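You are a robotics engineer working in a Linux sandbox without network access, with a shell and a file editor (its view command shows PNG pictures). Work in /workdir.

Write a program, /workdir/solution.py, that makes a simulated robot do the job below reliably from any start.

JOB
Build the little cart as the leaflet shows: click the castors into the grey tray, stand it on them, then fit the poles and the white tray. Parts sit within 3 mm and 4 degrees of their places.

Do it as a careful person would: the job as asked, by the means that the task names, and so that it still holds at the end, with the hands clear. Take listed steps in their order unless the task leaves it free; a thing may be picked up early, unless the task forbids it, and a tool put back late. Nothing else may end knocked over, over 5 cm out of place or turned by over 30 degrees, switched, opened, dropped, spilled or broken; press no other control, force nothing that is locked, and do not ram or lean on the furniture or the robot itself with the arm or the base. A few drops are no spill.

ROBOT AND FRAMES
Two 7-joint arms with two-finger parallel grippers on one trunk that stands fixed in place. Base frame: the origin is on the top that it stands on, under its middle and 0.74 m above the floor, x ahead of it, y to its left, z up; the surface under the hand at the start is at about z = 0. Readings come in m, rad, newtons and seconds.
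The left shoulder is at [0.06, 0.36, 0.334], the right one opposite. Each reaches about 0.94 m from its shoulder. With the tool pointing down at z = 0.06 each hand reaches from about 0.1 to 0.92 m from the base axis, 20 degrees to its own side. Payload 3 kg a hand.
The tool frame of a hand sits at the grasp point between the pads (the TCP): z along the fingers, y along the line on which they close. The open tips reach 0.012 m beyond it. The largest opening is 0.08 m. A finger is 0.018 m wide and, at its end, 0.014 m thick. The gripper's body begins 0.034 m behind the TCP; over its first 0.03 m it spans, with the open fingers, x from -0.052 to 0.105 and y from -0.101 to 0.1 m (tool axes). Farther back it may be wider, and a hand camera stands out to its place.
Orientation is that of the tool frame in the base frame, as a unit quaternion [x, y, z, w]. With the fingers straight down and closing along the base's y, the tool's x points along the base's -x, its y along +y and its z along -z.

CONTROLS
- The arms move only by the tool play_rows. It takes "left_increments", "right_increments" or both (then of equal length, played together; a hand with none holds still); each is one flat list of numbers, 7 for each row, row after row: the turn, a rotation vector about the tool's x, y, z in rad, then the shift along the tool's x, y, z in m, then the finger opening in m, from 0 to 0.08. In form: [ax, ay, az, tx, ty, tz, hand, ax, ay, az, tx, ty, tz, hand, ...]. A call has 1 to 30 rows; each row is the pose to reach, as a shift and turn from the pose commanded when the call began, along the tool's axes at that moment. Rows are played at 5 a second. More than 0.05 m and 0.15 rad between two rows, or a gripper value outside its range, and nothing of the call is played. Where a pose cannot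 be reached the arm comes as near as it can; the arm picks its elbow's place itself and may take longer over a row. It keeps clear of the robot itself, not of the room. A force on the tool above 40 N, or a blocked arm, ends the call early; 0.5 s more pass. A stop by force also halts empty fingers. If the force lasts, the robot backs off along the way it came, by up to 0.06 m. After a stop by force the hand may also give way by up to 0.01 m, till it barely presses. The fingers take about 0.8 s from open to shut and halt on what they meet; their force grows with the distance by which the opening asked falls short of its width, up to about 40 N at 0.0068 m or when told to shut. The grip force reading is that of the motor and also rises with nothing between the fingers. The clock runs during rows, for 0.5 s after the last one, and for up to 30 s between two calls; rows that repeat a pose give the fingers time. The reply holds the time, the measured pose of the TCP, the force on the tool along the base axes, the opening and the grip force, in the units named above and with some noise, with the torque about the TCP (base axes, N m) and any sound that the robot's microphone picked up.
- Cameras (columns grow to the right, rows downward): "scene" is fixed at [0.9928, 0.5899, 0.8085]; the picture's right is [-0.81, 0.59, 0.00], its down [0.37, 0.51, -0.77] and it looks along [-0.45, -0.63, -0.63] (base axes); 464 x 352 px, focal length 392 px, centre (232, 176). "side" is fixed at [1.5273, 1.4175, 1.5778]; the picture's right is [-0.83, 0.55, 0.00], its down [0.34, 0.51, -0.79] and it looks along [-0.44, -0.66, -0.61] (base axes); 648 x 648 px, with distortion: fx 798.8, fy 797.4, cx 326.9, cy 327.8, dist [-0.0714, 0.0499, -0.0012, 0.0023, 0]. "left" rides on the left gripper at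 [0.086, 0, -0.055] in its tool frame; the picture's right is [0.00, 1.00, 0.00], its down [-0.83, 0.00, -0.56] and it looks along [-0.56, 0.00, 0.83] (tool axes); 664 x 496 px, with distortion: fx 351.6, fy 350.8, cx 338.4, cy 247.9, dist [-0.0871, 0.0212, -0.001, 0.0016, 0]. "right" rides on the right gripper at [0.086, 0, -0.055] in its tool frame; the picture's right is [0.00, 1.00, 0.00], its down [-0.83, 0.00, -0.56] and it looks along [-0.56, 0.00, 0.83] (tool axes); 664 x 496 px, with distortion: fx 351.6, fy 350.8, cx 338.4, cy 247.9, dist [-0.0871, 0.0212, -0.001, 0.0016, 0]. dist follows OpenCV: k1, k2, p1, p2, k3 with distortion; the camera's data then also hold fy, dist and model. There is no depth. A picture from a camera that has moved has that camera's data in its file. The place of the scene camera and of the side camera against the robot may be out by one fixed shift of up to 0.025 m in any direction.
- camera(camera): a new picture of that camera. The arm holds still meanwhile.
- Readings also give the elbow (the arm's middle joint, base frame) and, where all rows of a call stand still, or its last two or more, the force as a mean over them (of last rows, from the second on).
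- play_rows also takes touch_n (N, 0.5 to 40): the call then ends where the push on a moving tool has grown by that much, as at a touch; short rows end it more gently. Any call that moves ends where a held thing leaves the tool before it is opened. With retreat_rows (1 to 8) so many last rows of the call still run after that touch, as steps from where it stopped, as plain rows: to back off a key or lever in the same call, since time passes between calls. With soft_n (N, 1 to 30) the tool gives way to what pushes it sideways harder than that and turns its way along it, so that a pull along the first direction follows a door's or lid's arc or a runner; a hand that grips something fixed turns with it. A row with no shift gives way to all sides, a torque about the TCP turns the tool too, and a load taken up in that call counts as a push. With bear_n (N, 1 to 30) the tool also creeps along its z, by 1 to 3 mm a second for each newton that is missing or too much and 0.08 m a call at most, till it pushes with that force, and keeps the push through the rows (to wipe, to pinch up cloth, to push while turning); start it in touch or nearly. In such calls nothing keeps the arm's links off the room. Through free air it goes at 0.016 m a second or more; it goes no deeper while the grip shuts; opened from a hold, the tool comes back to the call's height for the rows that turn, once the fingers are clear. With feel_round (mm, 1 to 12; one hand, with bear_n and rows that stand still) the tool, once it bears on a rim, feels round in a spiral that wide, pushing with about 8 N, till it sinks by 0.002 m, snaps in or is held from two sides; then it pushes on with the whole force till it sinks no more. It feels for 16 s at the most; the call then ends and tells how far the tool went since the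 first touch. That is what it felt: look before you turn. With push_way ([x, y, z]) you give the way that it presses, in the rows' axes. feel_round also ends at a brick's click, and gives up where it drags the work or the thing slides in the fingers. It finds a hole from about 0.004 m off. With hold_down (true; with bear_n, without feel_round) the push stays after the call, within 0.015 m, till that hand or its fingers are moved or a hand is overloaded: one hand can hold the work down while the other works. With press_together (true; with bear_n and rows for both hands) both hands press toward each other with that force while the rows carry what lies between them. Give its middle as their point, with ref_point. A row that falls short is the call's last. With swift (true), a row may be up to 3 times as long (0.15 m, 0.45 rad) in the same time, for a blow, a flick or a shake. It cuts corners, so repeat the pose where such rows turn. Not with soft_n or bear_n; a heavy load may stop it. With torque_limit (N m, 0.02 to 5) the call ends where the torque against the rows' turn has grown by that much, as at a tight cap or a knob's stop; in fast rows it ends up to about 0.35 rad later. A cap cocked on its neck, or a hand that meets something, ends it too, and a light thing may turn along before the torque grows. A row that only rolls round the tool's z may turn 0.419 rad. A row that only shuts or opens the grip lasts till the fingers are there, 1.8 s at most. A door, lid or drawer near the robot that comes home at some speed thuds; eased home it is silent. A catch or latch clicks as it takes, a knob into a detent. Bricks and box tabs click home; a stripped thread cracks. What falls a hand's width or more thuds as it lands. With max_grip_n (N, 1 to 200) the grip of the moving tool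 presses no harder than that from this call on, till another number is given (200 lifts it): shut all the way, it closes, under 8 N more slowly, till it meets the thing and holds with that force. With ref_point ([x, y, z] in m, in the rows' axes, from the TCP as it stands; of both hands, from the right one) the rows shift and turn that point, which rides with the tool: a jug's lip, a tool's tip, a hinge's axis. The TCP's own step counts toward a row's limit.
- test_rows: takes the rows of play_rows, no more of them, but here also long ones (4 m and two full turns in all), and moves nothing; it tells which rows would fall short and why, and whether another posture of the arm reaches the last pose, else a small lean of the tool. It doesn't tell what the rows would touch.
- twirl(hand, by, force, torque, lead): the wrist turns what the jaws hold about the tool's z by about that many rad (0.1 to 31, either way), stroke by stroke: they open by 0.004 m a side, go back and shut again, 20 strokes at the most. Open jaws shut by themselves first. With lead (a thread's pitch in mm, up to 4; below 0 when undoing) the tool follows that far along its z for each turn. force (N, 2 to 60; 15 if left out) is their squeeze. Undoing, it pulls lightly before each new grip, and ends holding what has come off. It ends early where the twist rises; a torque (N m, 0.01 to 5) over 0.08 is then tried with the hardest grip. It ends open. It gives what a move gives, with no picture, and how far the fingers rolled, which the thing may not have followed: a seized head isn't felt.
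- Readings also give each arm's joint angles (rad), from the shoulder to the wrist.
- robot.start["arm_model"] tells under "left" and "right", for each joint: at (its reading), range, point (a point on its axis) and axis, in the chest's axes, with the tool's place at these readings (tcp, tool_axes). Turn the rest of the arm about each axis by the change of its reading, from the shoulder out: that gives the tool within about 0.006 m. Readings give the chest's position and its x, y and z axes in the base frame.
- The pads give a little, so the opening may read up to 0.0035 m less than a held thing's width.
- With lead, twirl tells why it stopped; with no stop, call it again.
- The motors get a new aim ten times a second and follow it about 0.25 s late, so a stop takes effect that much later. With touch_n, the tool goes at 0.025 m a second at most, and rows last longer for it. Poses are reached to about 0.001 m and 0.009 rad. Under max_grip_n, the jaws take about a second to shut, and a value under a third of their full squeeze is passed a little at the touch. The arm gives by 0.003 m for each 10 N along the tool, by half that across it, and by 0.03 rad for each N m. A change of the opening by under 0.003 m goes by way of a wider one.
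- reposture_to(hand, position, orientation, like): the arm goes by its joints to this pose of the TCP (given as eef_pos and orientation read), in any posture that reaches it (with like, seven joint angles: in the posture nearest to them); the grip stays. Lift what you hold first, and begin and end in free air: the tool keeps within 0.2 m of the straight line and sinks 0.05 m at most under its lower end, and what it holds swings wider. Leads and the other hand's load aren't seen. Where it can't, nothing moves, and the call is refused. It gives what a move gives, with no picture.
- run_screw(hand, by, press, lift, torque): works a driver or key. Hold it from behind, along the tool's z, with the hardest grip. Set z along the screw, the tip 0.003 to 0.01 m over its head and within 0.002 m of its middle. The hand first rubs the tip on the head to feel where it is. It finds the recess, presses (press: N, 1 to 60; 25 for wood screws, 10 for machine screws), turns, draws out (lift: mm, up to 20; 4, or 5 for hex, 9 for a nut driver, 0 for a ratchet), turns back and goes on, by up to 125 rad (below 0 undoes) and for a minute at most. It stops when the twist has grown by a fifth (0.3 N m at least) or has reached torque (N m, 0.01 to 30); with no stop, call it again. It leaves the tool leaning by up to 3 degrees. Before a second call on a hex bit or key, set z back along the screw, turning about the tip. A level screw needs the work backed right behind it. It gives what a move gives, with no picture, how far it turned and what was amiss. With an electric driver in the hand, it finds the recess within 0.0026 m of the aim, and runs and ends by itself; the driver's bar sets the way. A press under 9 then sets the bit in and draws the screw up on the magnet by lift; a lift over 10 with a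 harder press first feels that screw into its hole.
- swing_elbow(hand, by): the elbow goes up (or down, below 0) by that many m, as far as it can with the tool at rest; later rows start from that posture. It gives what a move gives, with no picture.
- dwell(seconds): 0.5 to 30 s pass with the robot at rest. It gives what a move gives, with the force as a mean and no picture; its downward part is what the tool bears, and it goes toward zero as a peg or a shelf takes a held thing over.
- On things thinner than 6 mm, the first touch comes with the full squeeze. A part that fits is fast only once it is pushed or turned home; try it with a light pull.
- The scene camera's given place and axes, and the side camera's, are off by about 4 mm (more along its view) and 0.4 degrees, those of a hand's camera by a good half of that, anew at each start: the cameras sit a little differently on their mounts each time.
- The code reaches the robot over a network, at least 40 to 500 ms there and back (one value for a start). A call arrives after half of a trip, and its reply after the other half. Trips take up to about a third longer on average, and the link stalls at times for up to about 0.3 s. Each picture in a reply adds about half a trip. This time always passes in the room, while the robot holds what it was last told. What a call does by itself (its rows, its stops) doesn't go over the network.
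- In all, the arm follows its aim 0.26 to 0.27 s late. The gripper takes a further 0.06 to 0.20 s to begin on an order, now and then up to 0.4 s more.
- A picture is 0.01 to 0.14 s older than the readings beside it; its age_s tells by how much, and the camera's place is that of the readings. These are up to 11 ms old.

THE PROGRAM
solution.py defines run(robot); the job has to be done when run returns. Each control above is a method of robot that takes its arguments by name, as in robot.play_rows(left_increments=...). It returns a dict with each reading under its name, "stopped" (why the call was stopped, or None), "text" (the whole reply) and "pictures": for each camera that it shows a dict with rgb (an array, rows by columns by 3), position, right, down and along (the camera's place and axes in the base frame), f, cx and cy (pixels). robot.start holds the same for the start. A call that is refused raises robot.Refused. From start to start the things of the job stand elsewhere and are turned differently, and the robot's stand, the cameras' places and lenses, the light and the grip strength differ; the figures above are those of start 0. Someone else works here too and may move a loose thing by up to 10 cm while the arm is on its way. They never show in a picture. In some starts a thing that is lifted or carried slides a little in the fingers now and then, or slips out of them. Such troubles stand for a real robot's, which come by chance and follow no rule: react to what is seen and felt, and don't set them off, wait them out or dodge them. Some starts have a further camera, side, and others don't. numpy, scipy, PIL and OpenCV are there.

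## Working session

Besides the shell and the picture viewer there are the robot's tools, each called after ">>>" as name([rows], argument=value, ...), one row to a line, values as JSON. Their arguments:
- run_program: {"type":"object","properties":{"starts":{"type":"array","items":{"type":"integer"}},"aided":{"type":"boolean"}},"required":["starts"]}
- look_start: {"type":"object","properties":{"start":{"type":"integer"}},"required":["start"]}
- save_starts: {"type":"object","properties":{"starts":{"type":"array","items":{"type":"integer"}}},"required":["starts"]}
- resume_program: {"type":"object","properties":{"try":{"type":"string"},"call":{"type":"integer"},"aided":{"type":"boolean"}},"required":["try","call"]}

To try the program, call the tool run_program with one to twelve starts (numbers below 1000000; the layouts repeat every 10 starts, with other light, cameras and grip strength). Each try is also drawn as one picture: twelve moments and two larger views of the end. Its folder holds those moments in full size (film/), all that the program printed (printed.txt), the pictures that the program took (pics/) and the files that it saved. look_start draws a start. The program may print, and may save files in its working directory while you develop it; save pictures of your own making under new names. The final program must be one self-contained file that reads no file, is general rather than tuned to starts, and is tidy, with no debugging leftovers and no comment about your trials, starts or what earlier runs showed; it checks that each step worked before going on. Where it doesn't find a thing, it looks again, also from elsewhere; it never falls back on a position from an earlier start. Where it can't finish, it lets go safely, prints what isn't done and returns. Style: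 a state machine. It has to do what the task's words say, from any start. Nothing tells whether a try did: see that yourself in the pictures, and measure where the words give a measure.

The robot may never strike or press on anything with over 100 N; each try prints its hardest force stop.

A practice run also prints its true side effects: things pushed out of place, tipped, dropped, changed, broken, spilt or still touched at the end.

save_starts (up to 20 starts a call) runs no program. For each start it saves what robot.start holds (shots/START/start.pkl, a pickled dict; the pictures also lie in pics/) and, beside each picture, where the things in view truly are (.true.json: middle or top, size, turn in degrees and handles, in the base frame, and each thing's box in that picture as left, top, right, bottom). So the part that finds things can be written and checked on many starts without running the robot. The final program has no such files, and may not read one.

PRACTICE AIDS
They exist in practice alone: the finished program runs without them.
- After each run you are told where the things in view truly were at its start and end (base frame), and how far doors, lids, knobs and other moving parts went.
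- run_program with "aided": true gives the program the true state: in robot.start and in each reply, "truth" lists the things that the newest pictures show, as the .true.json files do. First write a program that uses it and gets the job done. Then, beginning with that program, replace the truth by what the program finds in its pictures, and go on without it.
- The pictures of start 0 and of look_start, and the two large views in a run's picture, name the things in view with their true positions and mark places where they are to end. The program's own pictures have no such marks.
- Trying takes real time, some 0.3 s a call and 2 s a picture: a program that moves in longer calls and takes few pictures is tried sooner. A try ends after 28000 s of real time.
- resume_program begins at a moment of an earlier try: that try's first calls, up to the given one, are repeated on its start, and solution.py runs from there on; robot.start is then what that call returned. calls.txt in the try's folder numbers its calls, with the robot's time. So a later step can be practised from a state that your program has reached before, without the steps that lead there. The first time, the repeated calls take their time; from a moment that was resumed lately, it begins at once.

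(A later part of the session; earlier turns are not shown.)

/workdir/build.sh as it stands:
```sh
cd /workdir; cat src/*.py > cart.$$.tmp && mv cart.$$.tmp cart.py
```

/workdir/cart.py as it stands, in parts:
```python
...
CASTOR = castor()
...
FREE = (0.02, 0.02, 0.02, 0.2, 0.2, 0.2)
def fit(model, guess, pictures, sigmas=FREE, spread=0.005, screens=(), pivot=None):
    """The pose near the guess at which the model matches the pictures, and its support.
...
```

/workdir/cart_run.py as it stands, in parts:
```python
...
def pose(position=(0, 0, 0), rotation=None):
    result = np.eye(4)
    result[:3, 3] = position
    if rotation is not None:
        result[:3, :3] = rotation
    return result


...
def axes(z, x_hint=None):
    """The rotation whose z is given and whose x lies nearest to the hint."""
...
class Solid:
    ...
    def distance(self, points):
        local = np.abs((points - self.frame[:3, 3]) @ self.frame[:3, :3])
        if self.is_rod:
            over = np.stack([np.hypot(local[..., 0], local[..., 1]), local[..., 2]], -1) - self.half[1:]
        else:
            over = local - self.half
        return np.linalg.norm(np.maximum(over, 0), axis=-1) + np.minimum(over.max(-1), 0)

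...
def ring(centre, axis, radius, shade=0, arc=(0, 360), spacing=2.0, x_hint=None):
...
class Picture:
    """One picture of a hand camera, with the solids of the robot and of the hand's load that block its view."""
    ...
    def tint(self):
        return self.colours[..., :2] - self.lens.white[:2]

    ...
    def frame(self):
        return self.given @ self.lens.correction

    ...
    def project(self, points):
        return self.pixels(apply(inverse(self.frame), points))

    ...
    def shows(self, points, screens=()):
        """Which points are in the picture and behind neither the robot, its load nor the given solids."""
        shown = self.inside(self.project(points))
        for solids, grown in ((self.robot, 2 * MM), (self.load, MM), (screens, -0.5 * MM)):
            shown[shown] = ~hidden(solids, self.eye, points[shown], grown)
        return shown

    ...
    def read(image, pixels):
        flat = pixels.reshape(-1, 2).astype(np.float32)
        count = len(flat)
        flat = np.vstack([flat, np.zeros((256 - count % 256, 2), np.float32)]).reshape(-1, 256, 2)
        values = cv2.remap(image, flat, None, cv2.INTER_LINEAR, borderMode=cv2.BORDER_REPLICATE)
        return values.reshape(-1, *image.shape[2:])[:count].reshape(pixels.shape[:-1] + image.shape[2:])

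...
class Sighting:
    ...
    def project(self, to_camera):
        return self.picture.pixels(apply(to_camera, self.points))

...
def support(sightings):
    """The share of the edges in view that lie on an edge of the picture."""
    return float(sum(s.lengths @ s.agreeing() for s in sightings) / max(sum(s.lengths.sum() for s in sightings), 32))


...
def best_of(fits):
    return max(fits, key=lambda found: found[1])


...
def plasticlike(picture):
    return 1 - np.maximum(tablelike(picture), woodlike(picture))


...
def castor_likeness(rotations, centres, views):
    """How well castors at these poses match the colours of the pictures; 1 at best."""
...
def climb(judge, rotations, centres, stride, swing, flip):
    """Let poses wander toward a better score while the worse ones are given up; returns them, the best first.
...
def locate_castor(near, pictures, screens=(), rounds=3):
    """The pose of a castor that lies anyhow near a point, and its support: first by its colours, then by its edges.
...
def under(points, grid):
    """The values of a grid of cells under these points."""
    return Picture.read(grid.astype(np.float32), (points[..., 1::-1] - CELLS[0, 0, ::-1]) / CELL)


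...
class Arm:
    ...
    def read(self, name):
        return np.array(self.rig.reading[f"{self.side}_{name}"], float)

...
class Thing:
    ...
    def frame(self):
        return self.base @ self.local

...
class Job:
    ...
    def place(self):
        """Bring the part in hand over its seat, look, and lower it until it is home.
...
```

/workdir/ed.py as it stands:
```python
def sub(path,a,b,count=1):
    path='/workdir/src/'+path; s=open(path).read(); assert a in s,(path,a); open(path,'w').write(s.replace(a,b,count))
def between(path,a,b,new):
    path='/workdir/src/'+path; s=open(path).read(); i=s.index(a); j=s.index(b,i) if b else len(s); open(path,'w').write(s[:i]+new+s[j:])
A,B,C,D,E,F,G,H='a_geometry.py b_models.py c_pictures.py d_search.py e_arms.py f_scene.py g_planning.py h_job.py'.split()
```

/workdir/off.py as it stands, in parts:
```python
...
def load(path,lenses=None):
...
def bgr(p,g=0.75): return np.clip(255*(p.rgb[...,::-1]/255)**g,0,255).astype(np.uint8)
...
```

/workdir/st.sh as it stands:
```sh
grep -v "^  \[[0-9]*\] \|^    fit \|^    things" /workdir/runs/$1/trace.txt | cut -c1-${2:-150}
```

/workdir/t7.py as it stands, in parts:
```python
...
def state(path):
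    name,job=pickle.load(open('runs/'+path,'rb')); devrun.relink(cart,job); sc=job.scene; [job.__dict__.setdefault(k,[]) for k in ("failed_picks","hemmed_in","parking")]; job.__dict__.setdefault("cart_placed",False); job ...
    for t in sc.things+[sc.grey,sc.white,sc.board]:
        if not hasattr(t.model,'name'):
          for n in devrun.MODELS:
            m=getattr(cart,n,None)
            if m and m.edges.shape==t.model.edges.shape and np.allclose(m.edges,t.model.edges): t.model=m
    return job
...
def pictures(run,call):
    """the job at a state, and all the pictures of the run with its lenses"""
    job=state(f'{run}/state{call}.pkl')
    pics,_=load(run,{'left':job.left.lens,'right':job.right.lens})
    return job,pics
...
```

>>> run_program(starts=[2,13,5,9])

```text
start 2: the program ran to its end; ended at 760 s after 217 calls; force stops 0; side effects: none; picture: runs/035_start2/film.png
truly, at the start (base frame, m): grey cart tray middle [0.483, -0.058, 0.021], turned 84.0 degrees; cart pole middle [0.465, -0.443, 0.099], turned 0.0 degrees; cart pole middle [0.465, -0.363, 0.099], turned 0.0 degrees; cart pole middle [0.395, -0.443, 0.099], turned 0.0 degrees; cart pole middle [0.395, -0.363, 0.099], turned 0.0 degrees; white cart tray middle [0.567, 0.244, 0.021], turned 4.0 degrees; castor middle [0.615, -0.443, 0.043], turned 90.0 degrees; castor middle [0.615, -0.363, 0.043], turned 90.0 degrees; castor middle [0.535, -0.443, 0.043], turned 90.0 degrees; castor middle [0.535, -0.363, 0.043], turned 90.0 degrees; cart parts board middle [0.51, -0.403, 0.02], turned 90.0 degrees
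truly, at the end (base frame, m): grey cart tray middle [0.484, -0.058, 0.021], turned 84.0 degrees; cart pole middle [0.465, -0.443, 0.099], turned 0.0 degrees; cart pole middle [0.465, -0.363, 0.099], turned 0.0 degrees; cart pole middle [0.395, -0.443, 0.099], turned 0.0 degrees; cart pole middle [0.395, -0.363, 0.099], turned 0.0 degrees; white cart tray middle [0.567, 0.244, 0.021], turned 4.0 degrees; castor middle [0.539, -0.187, 0.06], turned 84.0 degrees; castor middle [0.414, -0.098, 0.048], turned -93.0 degrees; castor middle [0.564, 0.057, 0.06], turned 84.0 degrees; castor middle [0.409, 0.074, 0.06], turned 84.0 degrees; cart parts board middle [0.51, -0.403, 0.02], turned 90.0 degrees
place: dropped on purpose; fetch_castor: no further castor is found; fetch_castor: no further castor is found; fetch_castor: no further castor is found; fetch_castor: no further castor is found; fetch_castor: no further castor is found; fetch_castor: no further castor is found; fetch_castor: no further castor is found; Not done: clicking in the castors, standing the grey tray on its castors, fitting the pole | t 759.9 calls 217

start 13: the program ran to its end; ended at 705 s after 272 calls; force stops 0; side effects: none; picture: runs/035_start13/film.png
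truly, at the start (base frame, m): grey cart tray middle [0.489, -0.087, 0.021], turned 90.0 degrees; cart pole middle [0.465, -0.443, 0.099], turned 0.0 degrees; cart pole middle [0.465, -0.363, 0.099], turned 0.0 degrees; cart pole middle [0.395, -0.443, 0.099], turned 0.0 degrees; cart pole middle [0.395, -0.363, 0.099], turned 0.0 degrees; white cart tray middle [0.531, 0.264, 0.021], turned 124.0 degrees; castor middle [0.615, -0.443, 0.043], turned 90.0 degrees; castor middle [0.328, -0.358, 0.016], turned -99.0 degrees; castor middle [0.535, -0.443, 0.043], turned 90.0 degrees; castor middle [0.547, -0.617, 0.021], turned -146.0 degrees; cart parts board middle [0.51, -0.403, 0.02], turned 90.0 degrees
truly, at the end (base frame, m): grey cart tray middle [0.491, -0.084, 0.021], turned 90.0 degrees; cart pole middle [0.465, -0.443, 0.099], turned 0.0 degrees; cart pole middle [0.465, -0.363, 0.099], turned 0.0 degrees; cart pole middle [0.395, -0.443, 0.099], turned 0.0 degrees; cart pole middle [0.395, -0.363, 0.099], turned 0.0 degrees; white cart tray middle [0.531, 0.264, 0.021], turned 124.0 degrees; castor middle [0.403, -0.207, 0.06], turned 90.0 degrees; castor middle [0.558, 0.039, 0.06], turned 91.0 degrees; castor middle [0.559, -0.207, 0.06], turned 90.0 degrees; castor middle [0.402, 0.039, 0.06], turned 90.0 degrees; cart leaflet middle [0.161, -0.069, 0.133], turned 89.0 degrees
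place: dropped on purpose; place: reposture_to was refused: it found no way there; nothing moved; place: dropped on purpose; finish: stopped on purpose | t 704.7 calls 271

start 5: the program ran to its end; ended at 1139 s after 347 calls; force stops 0; side effects: none; picture: runs/035_start5/film.png
truly, at the start (base frame, m): grey cart tray middle [0.459, -0.08, 0.021], turned 90.0 degrees; cart pole middle [0.465, -0.443, 0.099], turned 0.0 degrees; cart pole middle [0.465, -0.363, 0.099], turned 0.0 degrees; cart pole middle [0.395, -0.443, 0.099], turned 0.0 degrees; cart pole middle [0.395, -0.363, 0.099], turned 0.0 degrees; white cart tray middle [0.569, 0.298, 0.021], turned -114.0 degrees; castor middle [0.615, -0.443, 0.043], turned 90.0 degrees; castor middle [0.694, -0.425, 0.021], turned 179.0 degrees; castor middle [0.445, -0.504, 0.022], turned -2.0 degrees; castor middle [0.535, -0.363, 0.043], turned 90.0 degrees; cart parts board middle [0.51, -0.403, 0.02], turned 90.0 degrees; cart leaflet middle [0.185, -0.087, 0.133], turned 89.0 degrees
truly, at the end (base frame, m): grey cart tray middle [0.442, 0.003, 0.021], turned 106.0 degrees; cart pole middle [0.465, -0.443, 0.099], turned 0.0 degrees; cart pole middle [0.465, -0.363, 0.099], turned 0.0 degrees; cart pole middle [0.395, -0.443, 0.099], turned 0.0 degrees; cart pole middle [0.395, -0.363, 0.099], turned 0.0 degrees; white cart tray middle [0.569, 0.298, 0.021], turned -114.0 degrees; castor middle [0.391, -0.139, 0.06], turned 106.0 degrees; castor middle [0.475, 0.139, 0.06], turned 106.0 degrees; castor middle [0.324, 0.098, 0.06], turned 105.0 degrees; castor middle [0.541, -0.097, 0.06], turned 105.0 degrees; cart leaflet middle [0.182, -0.081, 0.133], turned 88.0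 degrees; cart parts board middle [0.51, -0.403, 0.02], turned 90.0 degrees
fetch_castor: the castor has slipped out of the fingers; place: dropped on purpose; place: it does not show how the castor lies in the fingers; left_eef_pos: [0.475, 0.1616, 0.2966]; left_orientation: [0.535, 0.84, -0.048, 0.076]; left_wrist_force: [-0.1, 0.1, -0.3]; left_torque: [0.01, 0.0, 0.0]; place: dropped on purpose; finish: stopped on purpose | t 1138.5 calls 347

start 9: the program ran to its end; ended at 1187 s after 401 calls; force stops 0; side effects: none; picture: runs/035_start9/film.png
truly, at the start (base frame, m): grey cart tray middle [0.474, -0.077, 0.021], turned 87.0 degrees; cart pole middle [0.465, -0.443, 0.099], turned 0.0 degrees; cart pole middle [0.465, -0.363, 0.099], turned 0.0 degrees; cart pole middle [0.395, -0.443, 0.099], turned 0.0 degrees; cart pole middle [0.395, -0.363, 0.099], turned 0.0 degrees; white cart tray middle [0.513, 0.248, 0.021], turned -100.0 degrees; castor middle [0.615, -0.443, 0.043], turned 90.0 degrees; castor middle [0.615, -0.363, 0.043], turned 90.0 degrees; castor middle [0.535, -0.443, 0.043], turned 90.0 degrees; castor middle [0.366, -0.599, 0.021], turned 131.0 degrees; cart parts board middle [0.51, -0.403, 0.02], turned 90.0 degrees; cart leaflet middle [0.186, -0.062, 0.133], turned 90.0 degrees
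truly, at the end (base frame, m): grey cart tray middle [0.474, -0.078, 0.021], turned 87.0 degrees; cart pole middle [0.465, -0.443, 0.099], turned 0.0 degrees; cart pole middle [0.465, -0.363, 0.099], turned 0.0 degrees; cart pole middle [0.395, -0.443, 0.099], turned 0.0 degrees; cart pole middle [0.395, -0.363, 0.099], turned 0.0 degrees; white cart tray middle [0.513, 0.248, 0.021], turned -100.0 degrees; castor middle [0.534, -0.204, 0.06], turned 87.0 degrees; castor middle [0.379, -0.196, 0.06], turned 87.0 degrees; castor middle [0.548, 0.041, 0.06], turned 87.0 degrees; castor middle [0.393, 0.05, 0.06], turned 87.0 degrees; cart leaflet middle [0.186, -0.062, 0.133], turned 90.0 degrees
place: dropped on purpose; place: the right arm stopped: stopped (right hand): the held thing left the tool; the comm; place: dropped on purpose; place: it does not show how the castor lies in the fingers; place: it does not show how the castor lies in the fingers; place: it does not show how the castor lies in the fingers; fetch_castor: no further castor is found; finish: stopped on purpose | t 1186.9 calls 401
```

```bash
cd /workdir; sh st.sh 035_start2 180 | tail -n +8 | head -90
```

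```text
  DROPPED castor [ 0.3868 -0.1727  0.1073] 0.0
place: dropped on purpose
== recover call 42 pic 16 t 145 real 177 cpu 43
== survey call 43 pic 16 t 147 real 178 cpu 43
== fetch_castor call 53 pic 20 t 171 real 208 cpu 53
plan right castor [ 0.6162 -0.4424  0.0516] tilts 0 0 (0.056, 0.036, 0.0, False) [ 0.5404 -0.1866  0.0689]
== place call 61 pic 22 t 202 real 233 cpu 56
    hold 1 0.89 [-1.  -0.1 -0.3] 0.6
  miss [ 0.1  0.2 17.5]
  high -0.2 True [-1.2 -1.5  0.3]
== fetch_castor call 68 pic 23 t 216 real 251 cpu 57
plan right castor [ 0.5352 -0.3632  0.0517] tilts 10 10 (0.056, 0.036, 0.3, False) [0.4061 0.072  0.0692]
== place call 77 pic 25 t 242 real 274 cpu 60
    hold 1 0.86 [-0.9  0.2  0.1] 0.9
  miss [ 0.9  1.1 17.4]
  high 0.4 True [ 0.5 -0.9  5.6]
== fetch_castor call 84 pic 26 t 257 real 297 cpu 61
plan right castor [ 0.5358 -0.4428  0.0516] tilts 10 10 (0.056, 0.036, 0.3, False) [0.5622 0.059  0.0696]
== place call 92 pic 28 t 278 real 316 cpu 63
    hold 1 0.89 [-0.8  0.   0.8] 0.3
  miss [-0.1 -0.6 17. ]
  high -0.5 True [-1.8 -1.4  5.8]
== fetch_castor call 99 pic 29 t 294 real 334 cpu 64
stray [ 0.417  -0.1213  0.0489] [ 0.4182 -0.1449  0.0291] [-0.7385 -0.5415  0.4016] 0.301122263824386
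fetch_castor: no further castor is found
== recover call 103 pic 31 t 301 real 363 cpu 78
== survey call 103 pic 31 t 301 real 363 cpu 78
== fetch_castor call 114 pic 35 t 342 real 403 cpu 84
stray [ 0.4249 -0.1198  0.0489] [ 0.4446 -0.1237  0.0107] [0.5761 0.7703 0.2733] 0.30163894988064505
fetch_castor: no further castor is found
== recover call 118 pic 37 t 357 real 432 cpu 99
== survey call 118 pic 37 t 357 real 432 cpu 99
== fetch_castor call 128 pic 41 t 396 real 466 cpu 104
stray [ 0.4198 -0.1205  0.0485] [ 0.4099 -0.1358  0.021 ] [ 0.5128 -0.7773  0.3646] 0.24506527252092833
fetch_castor: no further castor is found
== recover call 132 pic 43 t 409 real 490 cpu 116
== survey call 132 pic 43 t 409 real 490 cpu 116
== fetch_castor call 138 pic 45 t 438 real 514 cpu 119
stray [ 0.443  -0.111   0.0487] [ 0.4214 -0.1086  0.0301] [-0.4397  0.889  -0.1279] 0.3671554413270791
stray [ 0.3349 -0.4859  0.0281] [ 0.3983 -0.4392  0.0269] [0.4904 0.2185 0.8437] 0.2736738050255
fetch_castor: no further castor is found
== recover call 146 pic 49 t 473 real 567 cpu 145
== survey call 147 pic 49 t 489 real 576 cpu 146
== fetch_castor call 157 pic 53 t 510 real 599 cpu 150
stray [ 0.4175 -0.1234  0.0488] [ 0.4191 -0.131   0.0079] [-0.9935  0.108  -0.0361] 0.4969581970704345
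fetch_castor: no further castor is found
== recover call 161 pic 55 t 524 real 626 cpu 164
== survey call 161 pic 55 t 524 real 626 cpu 164
== fetch_castor call 174 pic 59 t 566 real 669 cpu 172
stray [ 0.4253 -0.1192  0.0488] [ 0.4217 -0.1161  0.0312] [-0.9437  0.1108 -0.3118] 0.33356062322844243
fetch_castor: no further castor is found
== recover call 178 pic 61 t 582 real 695 cpu 187
== survey call 178 pic 61 t 582 real 695 cpu 187
== fetch_castor call 188 pic 65 t 621 real 732 cpu 193
stray [ 0.4183 -0.1212  0.0487] [ 0.4186 -0.138   0.0108] [-0.9996  0.0162 -0.0229] 0.3240382944123824
fetch_castor: no further castor is found
== recover call 192 pic 67 t 636 real 758 cpu 210
== survey call 192 pic 67 t 636 real 758 cpu 210
== fetch_castor call 198 pic 69 t 669 real 781 cpu 213
stray [ 0.4233 -0.1283  0.049 ] [ 0.4128 -0.1301  0.0175] [ 0.6666 -0.7115  0.2225] 0.3003269740803771
fetch_castor: no further castor is found
== recover call 202 pic 71 t 682 real 808 cpu 228
== survey call 202 pic 71 t 682 real 808 cpu 228
== fetch_castor call 212 pic 75 t 722 real 844 cpu 236
stray [ 0.4159 -0.1213  0.0487] [ 0.419  -0.1314  0.0086] [-0.9958  0.0912 -0.0102] 0.42181260587974584
fetch_castor: no further castor is found
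== finish call 216 pic 77 t 738 real 872 cpu 252
Not done: clicking in the castors, standing the grey tray on its castors, fitting the poles, fitting the white tray.
```

```bash
cd /workdir && sh st.sh 035_start9 170 | grep -v "^left_\|^right_\|== recover\|== survey\|miss \[" | tail -n +4 | head -150
```

```text
== fetch_castor call 31 pic 14 t 93 real 139 cpu 38
plan right castor [ 0.616  -0.3627  0.0505] tilts 1 0 (0.056, 0.036, 0.3, False) [ 0.3811 -0.1957  0.0682]
== place call 40 pic 16 t 130 real 165 cpu 40
    hold 1 0.87 [-0.5 -0.1 -0.2] 1.1
  high -0.9 True [-0.7  0.   0.1]
== fetch_castor call 47 pic 17 t 143 real 181 cpu 41
plan right castor [ 0.6157 -0.4425  0.0506] tilts 1 0 (0.056, 0.036, 0.0, False) [ 0.5371 -0.2031  0.0686]
== place call 55 pic 19 t 161 real 200 cpu 44
    hold 1 0.88 [ 0.4  0.  -0.4] 0.7
  high -0.6 True [-0.1  1.2  0.4]
== fetch_castor call 62 pic 20 t 173 real 216 cpu 45
plan right castor [ 0.5359 -0.4427  0.0506] tilts 11 10 (0.056, 0.036, 0.3, False) [0.3916 0.0491 0.0688]
== place call 71 pic 22 t 197 real 238 cpu 47
  DROPPED castor [0.3918 0.0495 0.1074] 0.0
place: dropped on purpose
== fetch_castor call 86 pic 26 t 234 real 278 cpu 54
stray [ 0.4522 -0.032   0.0489] [ 0.4547 -0.0347  0.0529] [ 0.6856 -0.0335 -0.7272] 0.6579454000375643
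stray [ 0.3712 -0.5934  0.0205] [ 0.3732 -0.5931  0.019 ] [-0.735  -0.6377  0.2304] 0.7007804999988768
plan right castor [ 0.3732 -0.5931  0.019 ] tilts 4 5 (0.056, 0.036, 0.3, False) [ 0.34   -0.55    0.0225]
== place call 122 pic 32 t 342 real 424 cpu 109
place: the right arm stopped: stopped (right hand): the held thing left the tool; the commanded pose is now the measured one
== fetch_castor call 143 pic 36 t 385 real 479 cpu 118
stray [ 0.4559 -0.0408  0.0485] [ 0.455  -0.0353  0.0483] [ 0.4745 -0.0585 -0.8783] 0.6212933806233255
stray [ 0.1555 -0.4433  0.0205] [ 0.1537 -0.446   0.0192] [ 0.2635  0.9646 -0.0046] 0.8625571403272418
plan right castor [ 0.1537 -0.446   0.0192] tilts 49 48 (np.float64(0.061), 0.047, 8.0, True) [ 0.22 -0.55  0.02]
== place call 170 pic 41 t 475 real 586 cpu 163
== lay_down call 178 pic 41 t 489 real 602 cpu 164
  laid [ 0.2204 -0.5501  0.0164] [-1.     -0.0012  0.0002]
== fetch_castor call 194 pic 45 t 520 real 632 cpu 169
stray [ 0.4567 -0.0409  0.0486] [ 0.4555 -0.0352  0.052 ] [ 0.5746 -0.0469 -0.8171] 0.6798298763486263
stray [ 0.2158 -0.5509  0.0205] [ 0.2197 -0.5505  0.0188] [-0.9983  0.0556 -0.0183] 0.7370263081998351
plan right castor [ 0.2197 -0.5505  0.0188] tilts 49 40 (0.068, 0.0445, 4.0, False) [0.5477 0.0423 0.0685]
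== place call 220 pic 51 t 594 real 721 cpu 196
  DROPPED castor [ 0.464  -0.116   0.1247] 0.0001
place: dropped on purpose
== fetch_castor call 230 pic 53 t 622 real 749 cpu 201
stray [ 0.5763 -0.2806  0.0205] [ 0.5766 -0.2764  0.0217] [ 0.1267 -0.8608 -0.4929] 0.8474492477196023
stray [ 0.4489 -0.0518  0.0488] [ 0.4556 -0.0347  0.0513] [ 0.6725 -0.0281 -0.7395] 0.6754361007813344
plan right castor [ 0.5766 -0.2764  0.0217] tilts 10 70 (0.044, 0.036, 3.0, False) [ 0.617  -0.3572  0.0515]
== place call 251 pic 59 t 701 real 846 cpu 242
    hold 1 0.53 [ 1.   0.5 -0. ] 1.7
    hold 4 0.53 [ 1.   0.5 -0. ] 1.7
    hold 36 0.53 [ 0.8  0.2 -0. ] 1.9
place: it does not show how the castor lies in the fingers
== place call 271 pic 66 t 763 real 951 cpu 268
    hold 1 0.53 [1.1 0.9 0.6] 0.7
    hold 4 0.53 [1.1 0.9 0.6] 0.7
    hold 36 0.55 [0.2 0.9 0.9] 7.9
place: it does not show how the castor lies in the fingers
== set_down call 279 pic 69 t 789 real 998 cpu 285
== lay_down call 290 pic 69 t 826 real 1050 cpu 287
  laid [ 0.5804 -0.5495  0.022 ] [ 0.9089  0.2406 -0.3407]
== fetch_castor call 303 pic 73 t 855 real 1089 cpu 291
stray [ 0.5995 -0.5452  0.0205] [ 0.5953 -0.5456  0.0222] [ 0.6869  0.1846 -0.7029] 0.7850974240251626
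stray [ 0.4522 -0.0283  0.0486] [ 0.4555 -0.0347  0.0518] [ 0.5286 -0.0273 -0.8485] 0.6894673078305801
plan right castor [ 0.5953 -0.5456  0.0222] tilts 45 0 (0.056, 0.036, 0.3, False) [0.392  0.0499 0.0684]
== place call 325 pic 79 t 920 real 1174 cpu 312
    hold 1 0.48 [-4.1  0.9  3.8] 3.7
    hold 4 0.53 [-6.1  0.5  5.7] 3.1
    hold 36 0.83 [-16.1   0.   16.3] 1.5
== place call 329 pic 80 t 938 real 1205 cpu 320
    hold 1 0.55 [ 0.7  0.1 -0.2] 1.2
    hold 4 0.55 [ 0.7  0.1 -0.2] 1.2
    hold 36 0.57 [ 1.1 -0.  -0.4] 1.4
place: it does not show how the castor lies in the fingers
== place call 340 pic 85 t 982 real 1286 cpu 337
    hold 1 0.61 [ 1.3 -0.1 -0.6] 1.6
    hold 4 0.61 [ 1.3 -0.1 -0.6] 1.6
    hold 36 0.6 [ 1.3 -0.1 -0.6] 1.6
  high -0.6 True [ 1.8 -1.8  5.3]
== fetch_castor call 352 pic 88 t 1025 real 1357 cpu 350
stray [ 0.4827 -0.4533  0.0592] [ 0.4189 -0.4413  0.0636] [ 0.9948 -0.0821 -0.0609] 0.3822670109954
stray [ 0.4474 -0.0405  0.0485] [ 0.4551 -0.0367  0.0519] [ 0.2382 -0.0955 -0.9665] 0.4951799730791154
stray [ 0.4218 -0.4345  0.0592] [ 0.4685 -0.4516  0.0621] [0.012  0.4984 0.8669] 0.3348783286281478
fetch_castor: no further castor is found
== fetch_castor call 382 pic 98 t 1135 real 1506 cpu 392
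stray [ 0.4509 -0.0202  0.0487] [ 0.4556 -0.0348  0.0528] [ 0.6774 -0.0144 -0.7355] 0.6646319070900107
plan right castor [ 0.4556 -0.0348  0.0528] tilts 23 20 (0.056, 0.036, 0.3, False) [0.5485 0.0414 0.0685]
== place call 394 pic 102 t 1175 real 1561 cpu 406
    hold 1 0.81 [ 0.  -0.1  2.2] 2.8
  high -0.6 True [0.1 0.  7.5]
finish: stopped on purpose
```

```bash
cd /workdir && cat > t61.py <<'E'
from t7 import *
ims=[]
for run,call,c,ks in (('035_start2',99,[0.414,-0.1,0.05],(29,30,35,36,41,42,53,54)),('035_start9',86,[0.455,-0.035,0.052],(26,27,36,37,45,46,90,91))):
    job,pics=pictures(run,call); row=[]
    for k in ks:
        p=pics[k]; px=p.project(np.array(c)); print(k,p.hand,p.eye.round(2),px)
        im=cv2.getRectSubPix(bgr(p),(200,200),tuple(map(float,px))); row.append(cv2.resize(im,(400,400),interpolation=cv2.INTER_CUBIC))
    ims+=[np.hstack(row[:4]),np.hstack(row[4:])]; del pics
cv2.imwrite('v/a.png',np.vstack(ims))
E
python t61.py
```

```text
29 right [ 0.43 -0.12  0.27] [308.2855 204.3879]
30 right [ 0.51 -0.13  0.25] [309.9235 205.7244]
35 right [ 0.41 -0.12  0.27] [376.3644 182.8322]
36 right [ 0.33 -0.12  0.25] [374.505 182.584]
41 right [ 0.4  -0.12  0.27] [376.5237 188.2944]
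42 right [ 0.32 -0.12  0.25] [375.2792 190.1736]
53 right [ 0.41 -0.13  0.27] [377.8492 210.441 ]
54 right [ 0.34 -0.17  0.25] [377.3611 209.4473]
26 right [ 0.44 -0.03  0.27] [325.02  199.676]
27 right [ 0.36 -0.03  0.25] [325.5327 202.3091]
36 right [ 0.44 -0.04  0.27] [340.8667 194.1737]
37 right [ 0.36 -0.04  0.25] [337.9789 192.368 ]
45 right [ 0.44 -0.04  0.27] [343.3102 191.2974]
46 right [ 0.36 -0.04  0.25] [338.8702 193.2173]
90 right [ 0.45 -0.06  0.27] [316.2552 198.2834]
91 right [ 0.49 -0.13  0.25] [315.1197 199.4681]
```

View /workdir/v/a.png

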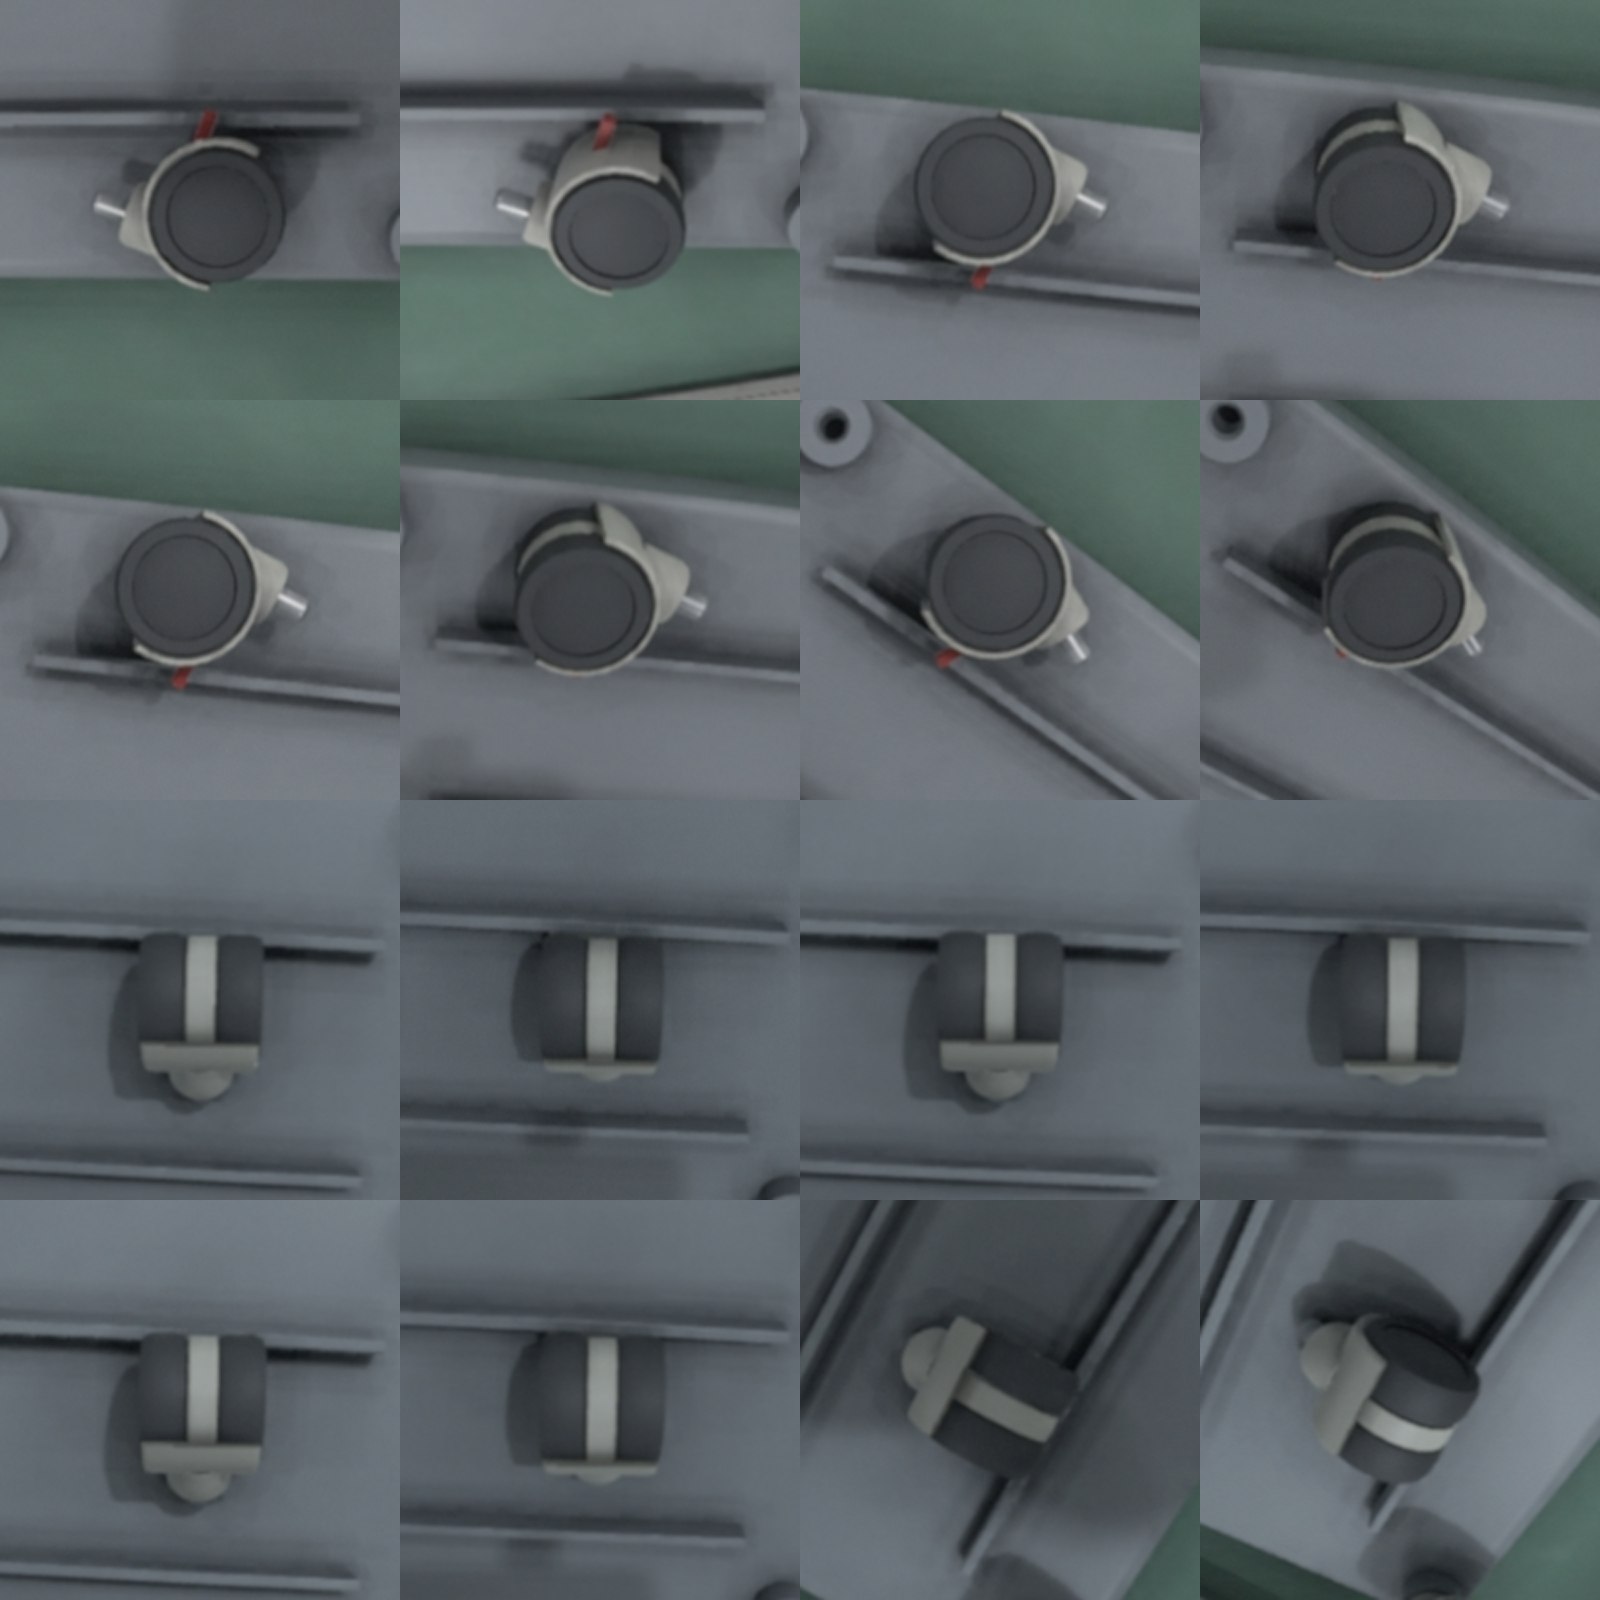

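```bash
cd /workdir && cat > t63.py <<'E'
"""collect the castor identifications of past runs"""
from t7 import *
import re,glob
runs=sorted(r[5:] for r in glob.glob('runs/0*_start*') if int(r[5:8])>=29 and os.path.exists(r+'/trace.txt'))
os.makedirs('/tmp/idents',exist_ok=True)
for run in runs[int(sys.argv[1])::int(sys.argv[2])]:
    if os.path.exists(f'/tmp/idents/{run}.pkl'): continue
    tr=open(f'runs/{run}/trace.txt').read(); parts=re.split(r'(?m)^== ',tr)[1:]; pics=None; cases=[]
    for a,b in zip(parts,parts[1:]):
        if not a.startswith('fetch_castor') or 'stray [' not in a: continue
        call,k=map(int,re.match(r'\w+ call (\d+) pic (\d+)',a).groups()); end=int(re.match(r'\w+ call (\d+) pic (\d+)',b).group(2))
        job=state(f'{run}/state{call}.pkl'); sc=job.scene
        if pics is None: pics,_=load(run,{'left':job.left.lens,'right':job.right.lens})
        for m in re.finditer(r'^stray \[(.*?)\] \[(.*?)\] \[(.*?)\] (.*)',a,re.M):
            near,c,z=(np.array(m.group(i).split(),float) for i in (1,2,3)); share=float(m.group(4)); P=[]
            while len(P)<2 and k<end and share>0:
                p=pics[k]
                if np.linalg.norm(p.project(near)-p.size/2-(0,-45))>70: break
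                P.append(p); k+=1
            st=[t for t in sc.things if t.kind=='stray' and np.linalg.norm(t.centre-near)<0.002]
            if not P or not st: continue
            cases.append(dict(run=run,call=call,near=near,c=c,z=z,share=share,pics=[(p.data,p.lens,p.tool,p.robot) for p in P],
                screens=sc.screens(st[0]),floors=[s for t in (*sc.trays,sc.board) for s in t.solids]))
    pickle.dump(cases,open(f'/tmp/idents/{run}.pkl','wb')); print(run,len(cases),flush=True); del pics
E
for i in 0 1 2 3 4 5; do python t63.py $i 6; done 2>&1 | sort | tr '\n' ';'; cat > t64.py <<'E'
from t7 import *
import glob
def cases(pat='*'):
    for f in sorted(glob.glob(f'/tmp/idents/{pat}.pkl')):
        for c in pickle.load(open(f,'rb')):
            c['P']=[Picture(*a) for a in c['pics']]; yield c
if __name__=='__main__':
  for c in cases():
    if c['near'][2]<0.04: continue
    T=None
    if c['share']>0.6: T,_=fit(CASTOR,pose(c['c'],axes(c['z'],Z)),c['P'],FREE,0.002,c['screens'])
    for p in c['P'][:1]:
        g=np.array(list(itertools.product(np.arange(-0.06, 0.06, 0.002), repeat=2))); patch=c['near']+g@p.frame.T[:2,:3]; r=np.linalg.norm(g,axis=1)
        px=p.project(patch); ok=p.read(plasticlike(p),px)>0.75; col=p.read(p.colours,px); ring=ok&(r>0.04); bg=np.median(col[ring],0); d=col[ok&(r<0.035)]-bg
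        print(c['run'],c['call'],c['near'].round(3),round(c['share'],2),'ring',round(ring.sum()/(r>0.04).sum(),2),'bg',(bg-p.lens.white).round(2),'level',np.percentile(d[:,2],[5,20,50,80,95]).round(2),'cream',np.percentile(d[:,0]-d[:,1],[5,50,80,90,97]).round(2))
E
python t64.py
```

```text
029_start11 11;029_start13 8;029_start15 3;029_start16 2;029_start8 2;029_start9 4;030_start21 6;030_start27 2;031_start31 7;031_start32 0;031_start33 6;031_start34 0;031_start38 2;031_start40 2;032_start12 9;032_start14 0;032_start22 0;032_start24 10;033_start12 0;033_start14 0;033_start22 0;033_start24 0;034_start13 11;034_start16 4;034_start2 1;034_start4 1;035_start13 5;035_start2 10;035_start5 10;035_start9 14;029_start13 273 [ 0.62  -0.456  0.044] 0.73 ring 0.0 bg [nan nan nan] level [nan nan nan nan nan] cream [nan nan nan nan nan]
032_start24 129 [0.634 0.31  0.042] 0.27 ring 0.51 bg [ 0.04 -0.03  0.66] level [-1.16 -0.55 -0.06  0.05  0.07] cream [-0.01  0.    0.01  0.01  0.02]
034_start13 308 [ 0.491 -0.033  0.049] 0.47 ring 1.0 bg [-0.01  0.03 -0.45] level [-0.58 -0.3   0.    0.36  0.49] cream [-0.01  0.01  0.16  0.16  0.16]
034_start13 342 [ 0.457 -0.047  0.049] 0.5 ring 1.0 bg [-0.01  0.03 -0.3 ] level [-1.28 -0.52 -0.15  0.09  0.39] cream [-0.04  0.    0.14  0.15  0.16]
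035_start2 99 [ 0.417 -0.121  0.049] 0.3 ring 0.66 bg [-0.01  0.02 -0.13] level [-0.96 -0.67 -0.45 -0.05  0.07] cream [-0.02  0.    0.02  0.03  0.1 ]
035_start2 114 [ 0.425 -0.12   0.049] 0.3 ring 0.75 bg [-0.01  0.02  0.11] level [-0.92 -0.71 -0.56 -0.11 -0.02] cream [-0.01  0.    0.02  0.03  0.11]
035_start2 128 [ 0.42  -0.12   0.048] 0.25 ring 0.7 bg [-0.01  0.02  0.11] level [-0.9  -0.72 -0.57 -0.13 -0.04] cream [-0.01  0.01  0.02  0.03  0.09]
035_start2 138 [ 0.443 -0.111  0.049] 0.37 ring 0.97 bg [-0.01  0.02  0.04] level [-0.96 -0.68 -0.25  0.03  0.05] cream [-0.02 -0.    0.01  0.02  0.11]
035_start2 157 [ 0.418 -0.123  0.049] 0.5 ring 0.69 bg [-0.01  0.02  0.05] level [-0.97 -0.7  -0.53 -0.1  -0.  ] cream [-0.01  0.01  0.02  0.03  0.07]
035_start2 174 [ 0.425 -0.119  0.049] 0.33 ring 0.75 bg [-0.01  0.02  0.12] level [-0.9  -0.72 -0.56 -0.11 -0.02] cream [-0.01  0.01  0.02  0.03  0.11]
035_start2 188 [ 0.418 -0.121  0.049] 0.32 ring 0.68 bg [-0.01  0.02  0.13] level [-0.9  -0.71 -0.57 -0.13 -0.04] cream [-0.01  0.01  0.02  0.03  0.1 ]
035_start2 198 [ 0.423 -0.128  0.049] 0.3 ring 0.72 bg [-0.01  0.02  0.11] level [-0.97 -0.71 -0.34 -0.09 -0.01] cream [-0.01  0.    0.01  0.02  0.06]
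035_start2 212 [ 0.416 -0.121  0.049] 0.42 ring 0.68 bg [-0.01  0.02  0.08] level [-0.96 -0.7  -0.55 -0.11 -0.01] cream [-0.01  0.01  0.02  0.03  0.08]
035_start5 281 [ 0.532 -0.016  0.05 ] 0.6 ring 0.62 bg [-0.01  0.03 -0.17] level [-0.99 -0.75 -0.4  -0.14  0.19] cream [-0.03 -0.    0.01  0.11  0.15]
035_start9 86 [ 0.452 -0.032  0.049] 0.66 ring 1.0 bg [-0.02  0.03 -0.22] level [-0.88 -0.68 -0.23 -0.06  0.27] cream [-0.02  0.01  0.09  0.15  0.15]
035_start9 143 [ 0.456 -0.041  0.048] 0.62 ring 1.0 bg [-0.02  0.03 -0.27] level [-0.88 -0.68 -0.26 -0.08  0.21] cream [-0.02  0.01  0.11  0.15  0.15]
035_start9 194 [ 0.457 -0.041  0.049] 0.68 ring 1.0 bg [-0.02  0.03 -0.21] level [-0.86 -0.66 -0.27 -0.09  0.3 ] cream [-0.01  0.01  0.11  0.15  0.15]
035_start9 230 [ 0.449 -0.052  0.049] 0.68 ring 1.0 bg [-0.02  0.03 -0.19] level [-0.93 -0.67 -0.2  -0.05  0.3 ] cream [-0.02  0.    0.02  0.14  0.15]
035_start9 303 [ 0.452 -0.028  0.049] 0.69 ring 1.0 bg [-0.02  0.03 -0.14] level [-0.88 -0.67 -0.22 -0.05  0.27] cream [-0.01  0.01  0.09  0.15  0.15]
numpy/_core/fromnumeric.py:3860: RuntimeWarning: Mean of empty slice.
  return _methods._mean(a, axis=axis, dtype=dtype,
numpy/_core/_methods.py:136: RuntimeWarning: invalid value encountered in divide
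  ret = um.true_divide(
Traceback (most recent call last):
  File "/workdir/t64.py", line 15, in <module>
    print(c['run'],c['call'],c['near'].round(3),round(c['share'],2),'ring',round(ring.sum()/(r>0.04).sum(),2),'bg',(bg-p.lens.white).round(2),'level',np.percentile(d[:,2],[5,20,50,80,95]).round(2),'cream',np.percentile(d[:,0]-d[:,1],[5,50,80,90,97]).round(2))
                                                                                                                                                      ~~~~~~~~~~~~~^^^^^^^^^^^^^^^^^^^^^^^^
IndexError: index -1 is out of bounds for axis 0 with size 0
```

```bash
cd /workdir && cat > /tmp/e.py <<'E'
from ed import *
between(D,'def paints_in(','def castor_likeness(','''def unlike_tray(picture, pixels, darker_by):
    """How far each pixel is darker, or else creamier, than the tray that shows at some pixels; from 0 to 1."""
    red, blue, level = np.moveaxis(picture.colours - np.median(picture.read(picture.colours, pixels), 0), -1, 0)
    return np.clip(np.maximum((-darker_by - level) / 0.25, (red - blue - 0.06) / 0.05), 0, 1)


def paints_in(picture, around, screens):
    """How much better than its surroundings each pixel near a point matches each of a castor's paints."""
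    red = np.clip((picture.tint[..., 0] - 0.3) / 0.15, 0, 1)
    plastic = np.clip(2 * plasticlike(picture) - 0.5, 0, 1) * (1 - red)
    level = picture.colours[..., 2]
    patch = around + np.array(list(itertools.product(np.arange(-0.06, 0.06, 0.002), repeat=2))) @ picture.frame.T[:2, :3]
    pixels, open_to_view = picture.project(patch), picture.shows(patch, screens)
    own = pixels[open_to_view & (np.linalg.norm(patch - around, axis=1) < 0.028)]
    beside = pixels[open_to_view & (np.linalg.norm(patch - around, axis=1) > 0.04)]
    tray = beside[picture.read(plastic, beside) > 0.9]
    if len(tray) > TRAY_SHARE * len(beside):  # dev
        plastic = plastic * unlike_tray(picture, tray, 0.2)
    levels = picture.read(level, own)[picture.read(plastic, own) > 0.5]
    light = np.clip((level - np.percentile(levels if len(levels) else level, 90) + 0.75) / 0.35, 0, 1)
    light = light * (1 - CREAM) + CREAM * np.clip((picture.tint @ (1, -1) - 0.01) / 0.06, 0, 1)  # dev
    paints = 2 * np.dstack([plastic * (1 - light), plastic * light - 3 * red, plastic, red]).astype(np.float32) - 1
    paints -= (picture.read(paints, beside) + 1).clip(0).sum(0) / max(2 * len(beside), 1)
    for pixel in pixels[~open_to_view].astype(int):
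        cv2.circle(paints, tuple(pixel), 4, (0, 0, 0, 0), -1)
    return paints


TRAY_SHARE, CREAM = 0.3, 0.0  # dev


''')
between(D,'def locate_castor(','def under(','''def locate_castor(near, pictures, screens, floors, rounds=3):
    """The pose of a castor that lies anyhow on the floors near a point, and its support.

    It is found by its colours, then fitted to the edges.  After a poor match it is sought again round that place.
    """
    views = [(picture, paints_in(picture, near, screens)) for picture in pictures]
    floors = [floor for floor in floors if floor.distance(near) < 0.06]

    def judge(rotations, centres):
        room = np.min([floor.distance(centres) for floor in floors] + [centres[:, 2]], axis=0)
        return castor_likeness(rotations, centres, views) - 50 * np.maximum(0.017 - room, 0)

    random = np.random.default_rng(rounds)
    starts = (Rotation.from_quat(random.normal(size=(1500, 4))).as_matrix(),
              near + random.normal(size=(1500, 3)) * (0.006, 0.006, 0.002))
    guesses = climb(judge, *starts, 0.004, 0.2, (-1, -1, 1))
    fits = [fit(CASTOR, guess, pictures, FREE, 0.002, screens) for guess in guesses[:4]]
    best = max(fits, key=lambda found: found[1] + judge(found[0][None, :3, :3], found[0][None, :3, 3])[0])
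    if best[1] > 0.7 or rounds == 1:
        return best
    return best_of([best, locate_castor(np.r_[best[0][:2, 3], near[2]], pictures, screens, floors, rounds - 1)])


''')
E
python /tmp/e.py; cat > t65.py <<'E'
from t64 import *
cart.TRAY_SHARE,cart.CREAM=float(sys.argv[1]),float(sys.argv[2]); out=[]
for c in cases():
    if len(sys.argv)>4 and c['near'][2]<0.04: continue
    t=time.time(); T,s=locate_castor(c['near'],c['P'],c['screens'],c['floors'],int(sys.argv[3])); out.append((c['run'],c['call'],c['near'],c['c'],c['z'],c['share'],T,s,time.time()-t))
pickle.dump(out,open(f'/tmp/loc_{"_".join(sys.argv[1:])}.pkl','wb'))
print(sys.argv[1:],' '.join(f'{o[7]:.2f}' for o in out), np.mean([o[8] for o in out]))
E
sh build.sh; (python t65.py 0.3 0 1 t > /tmp/o1.txt 2>&1 & python t65.py 0.3 1 1 t > /tmp/o2.txt 2>&1; wait); cat /tmp/o1.txt /tmp/o2.txt; (python t65.py 0.3 0.5 1 t > /tmp/o1.txt 2>&1 & python t65.py 2 1 1 t > /tmp/o2.txt 2>&1; wait); cat /tmp/o1.txt /tmp/o2.txt
```

```text
['0.3', '0', '1', 't'] 0.72 0.26 0.82 0.77 0.41 0.37 0.42 0.39 0.39 0.40 0.38 0.37 0.42 0.78 0.69 0.58 0.72 0.70 0.66 0.21 0.65 0.33 0.67 4.894356499547544
['0.3', '1', '1', 't'] 0.73 0.26 0.83 0.77 0.70 0.40 0.64 0.43 0.59 0.64 0.59 0.58 0.58 0.77 0.69 0.60 0.72 0.73 0.66 0.25 0.65 0.25 0.70 4.999749183654785
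['0.3', '0.5', '1', 't'] 0.73 0.26 0.82 0.77 0.37 0.36 0.33 0.34 0.33 0.34 0.38 0.38 0.35 0.77 0.69 0.59 0.72 0.72 0.66 0.26 0.65 0.26 0.70 5.2654438226119336
['2', '1', '1', 't'] 0.73 0.22 0.82 0.79 0.72 0.61 0.61 0.40 0.60 0.43 0.58 0.53 0.58 0.28 0.67 0.59 0.68 0.66 0.63 0.25 0.57 0.25 0.66 5.398389671159827
```

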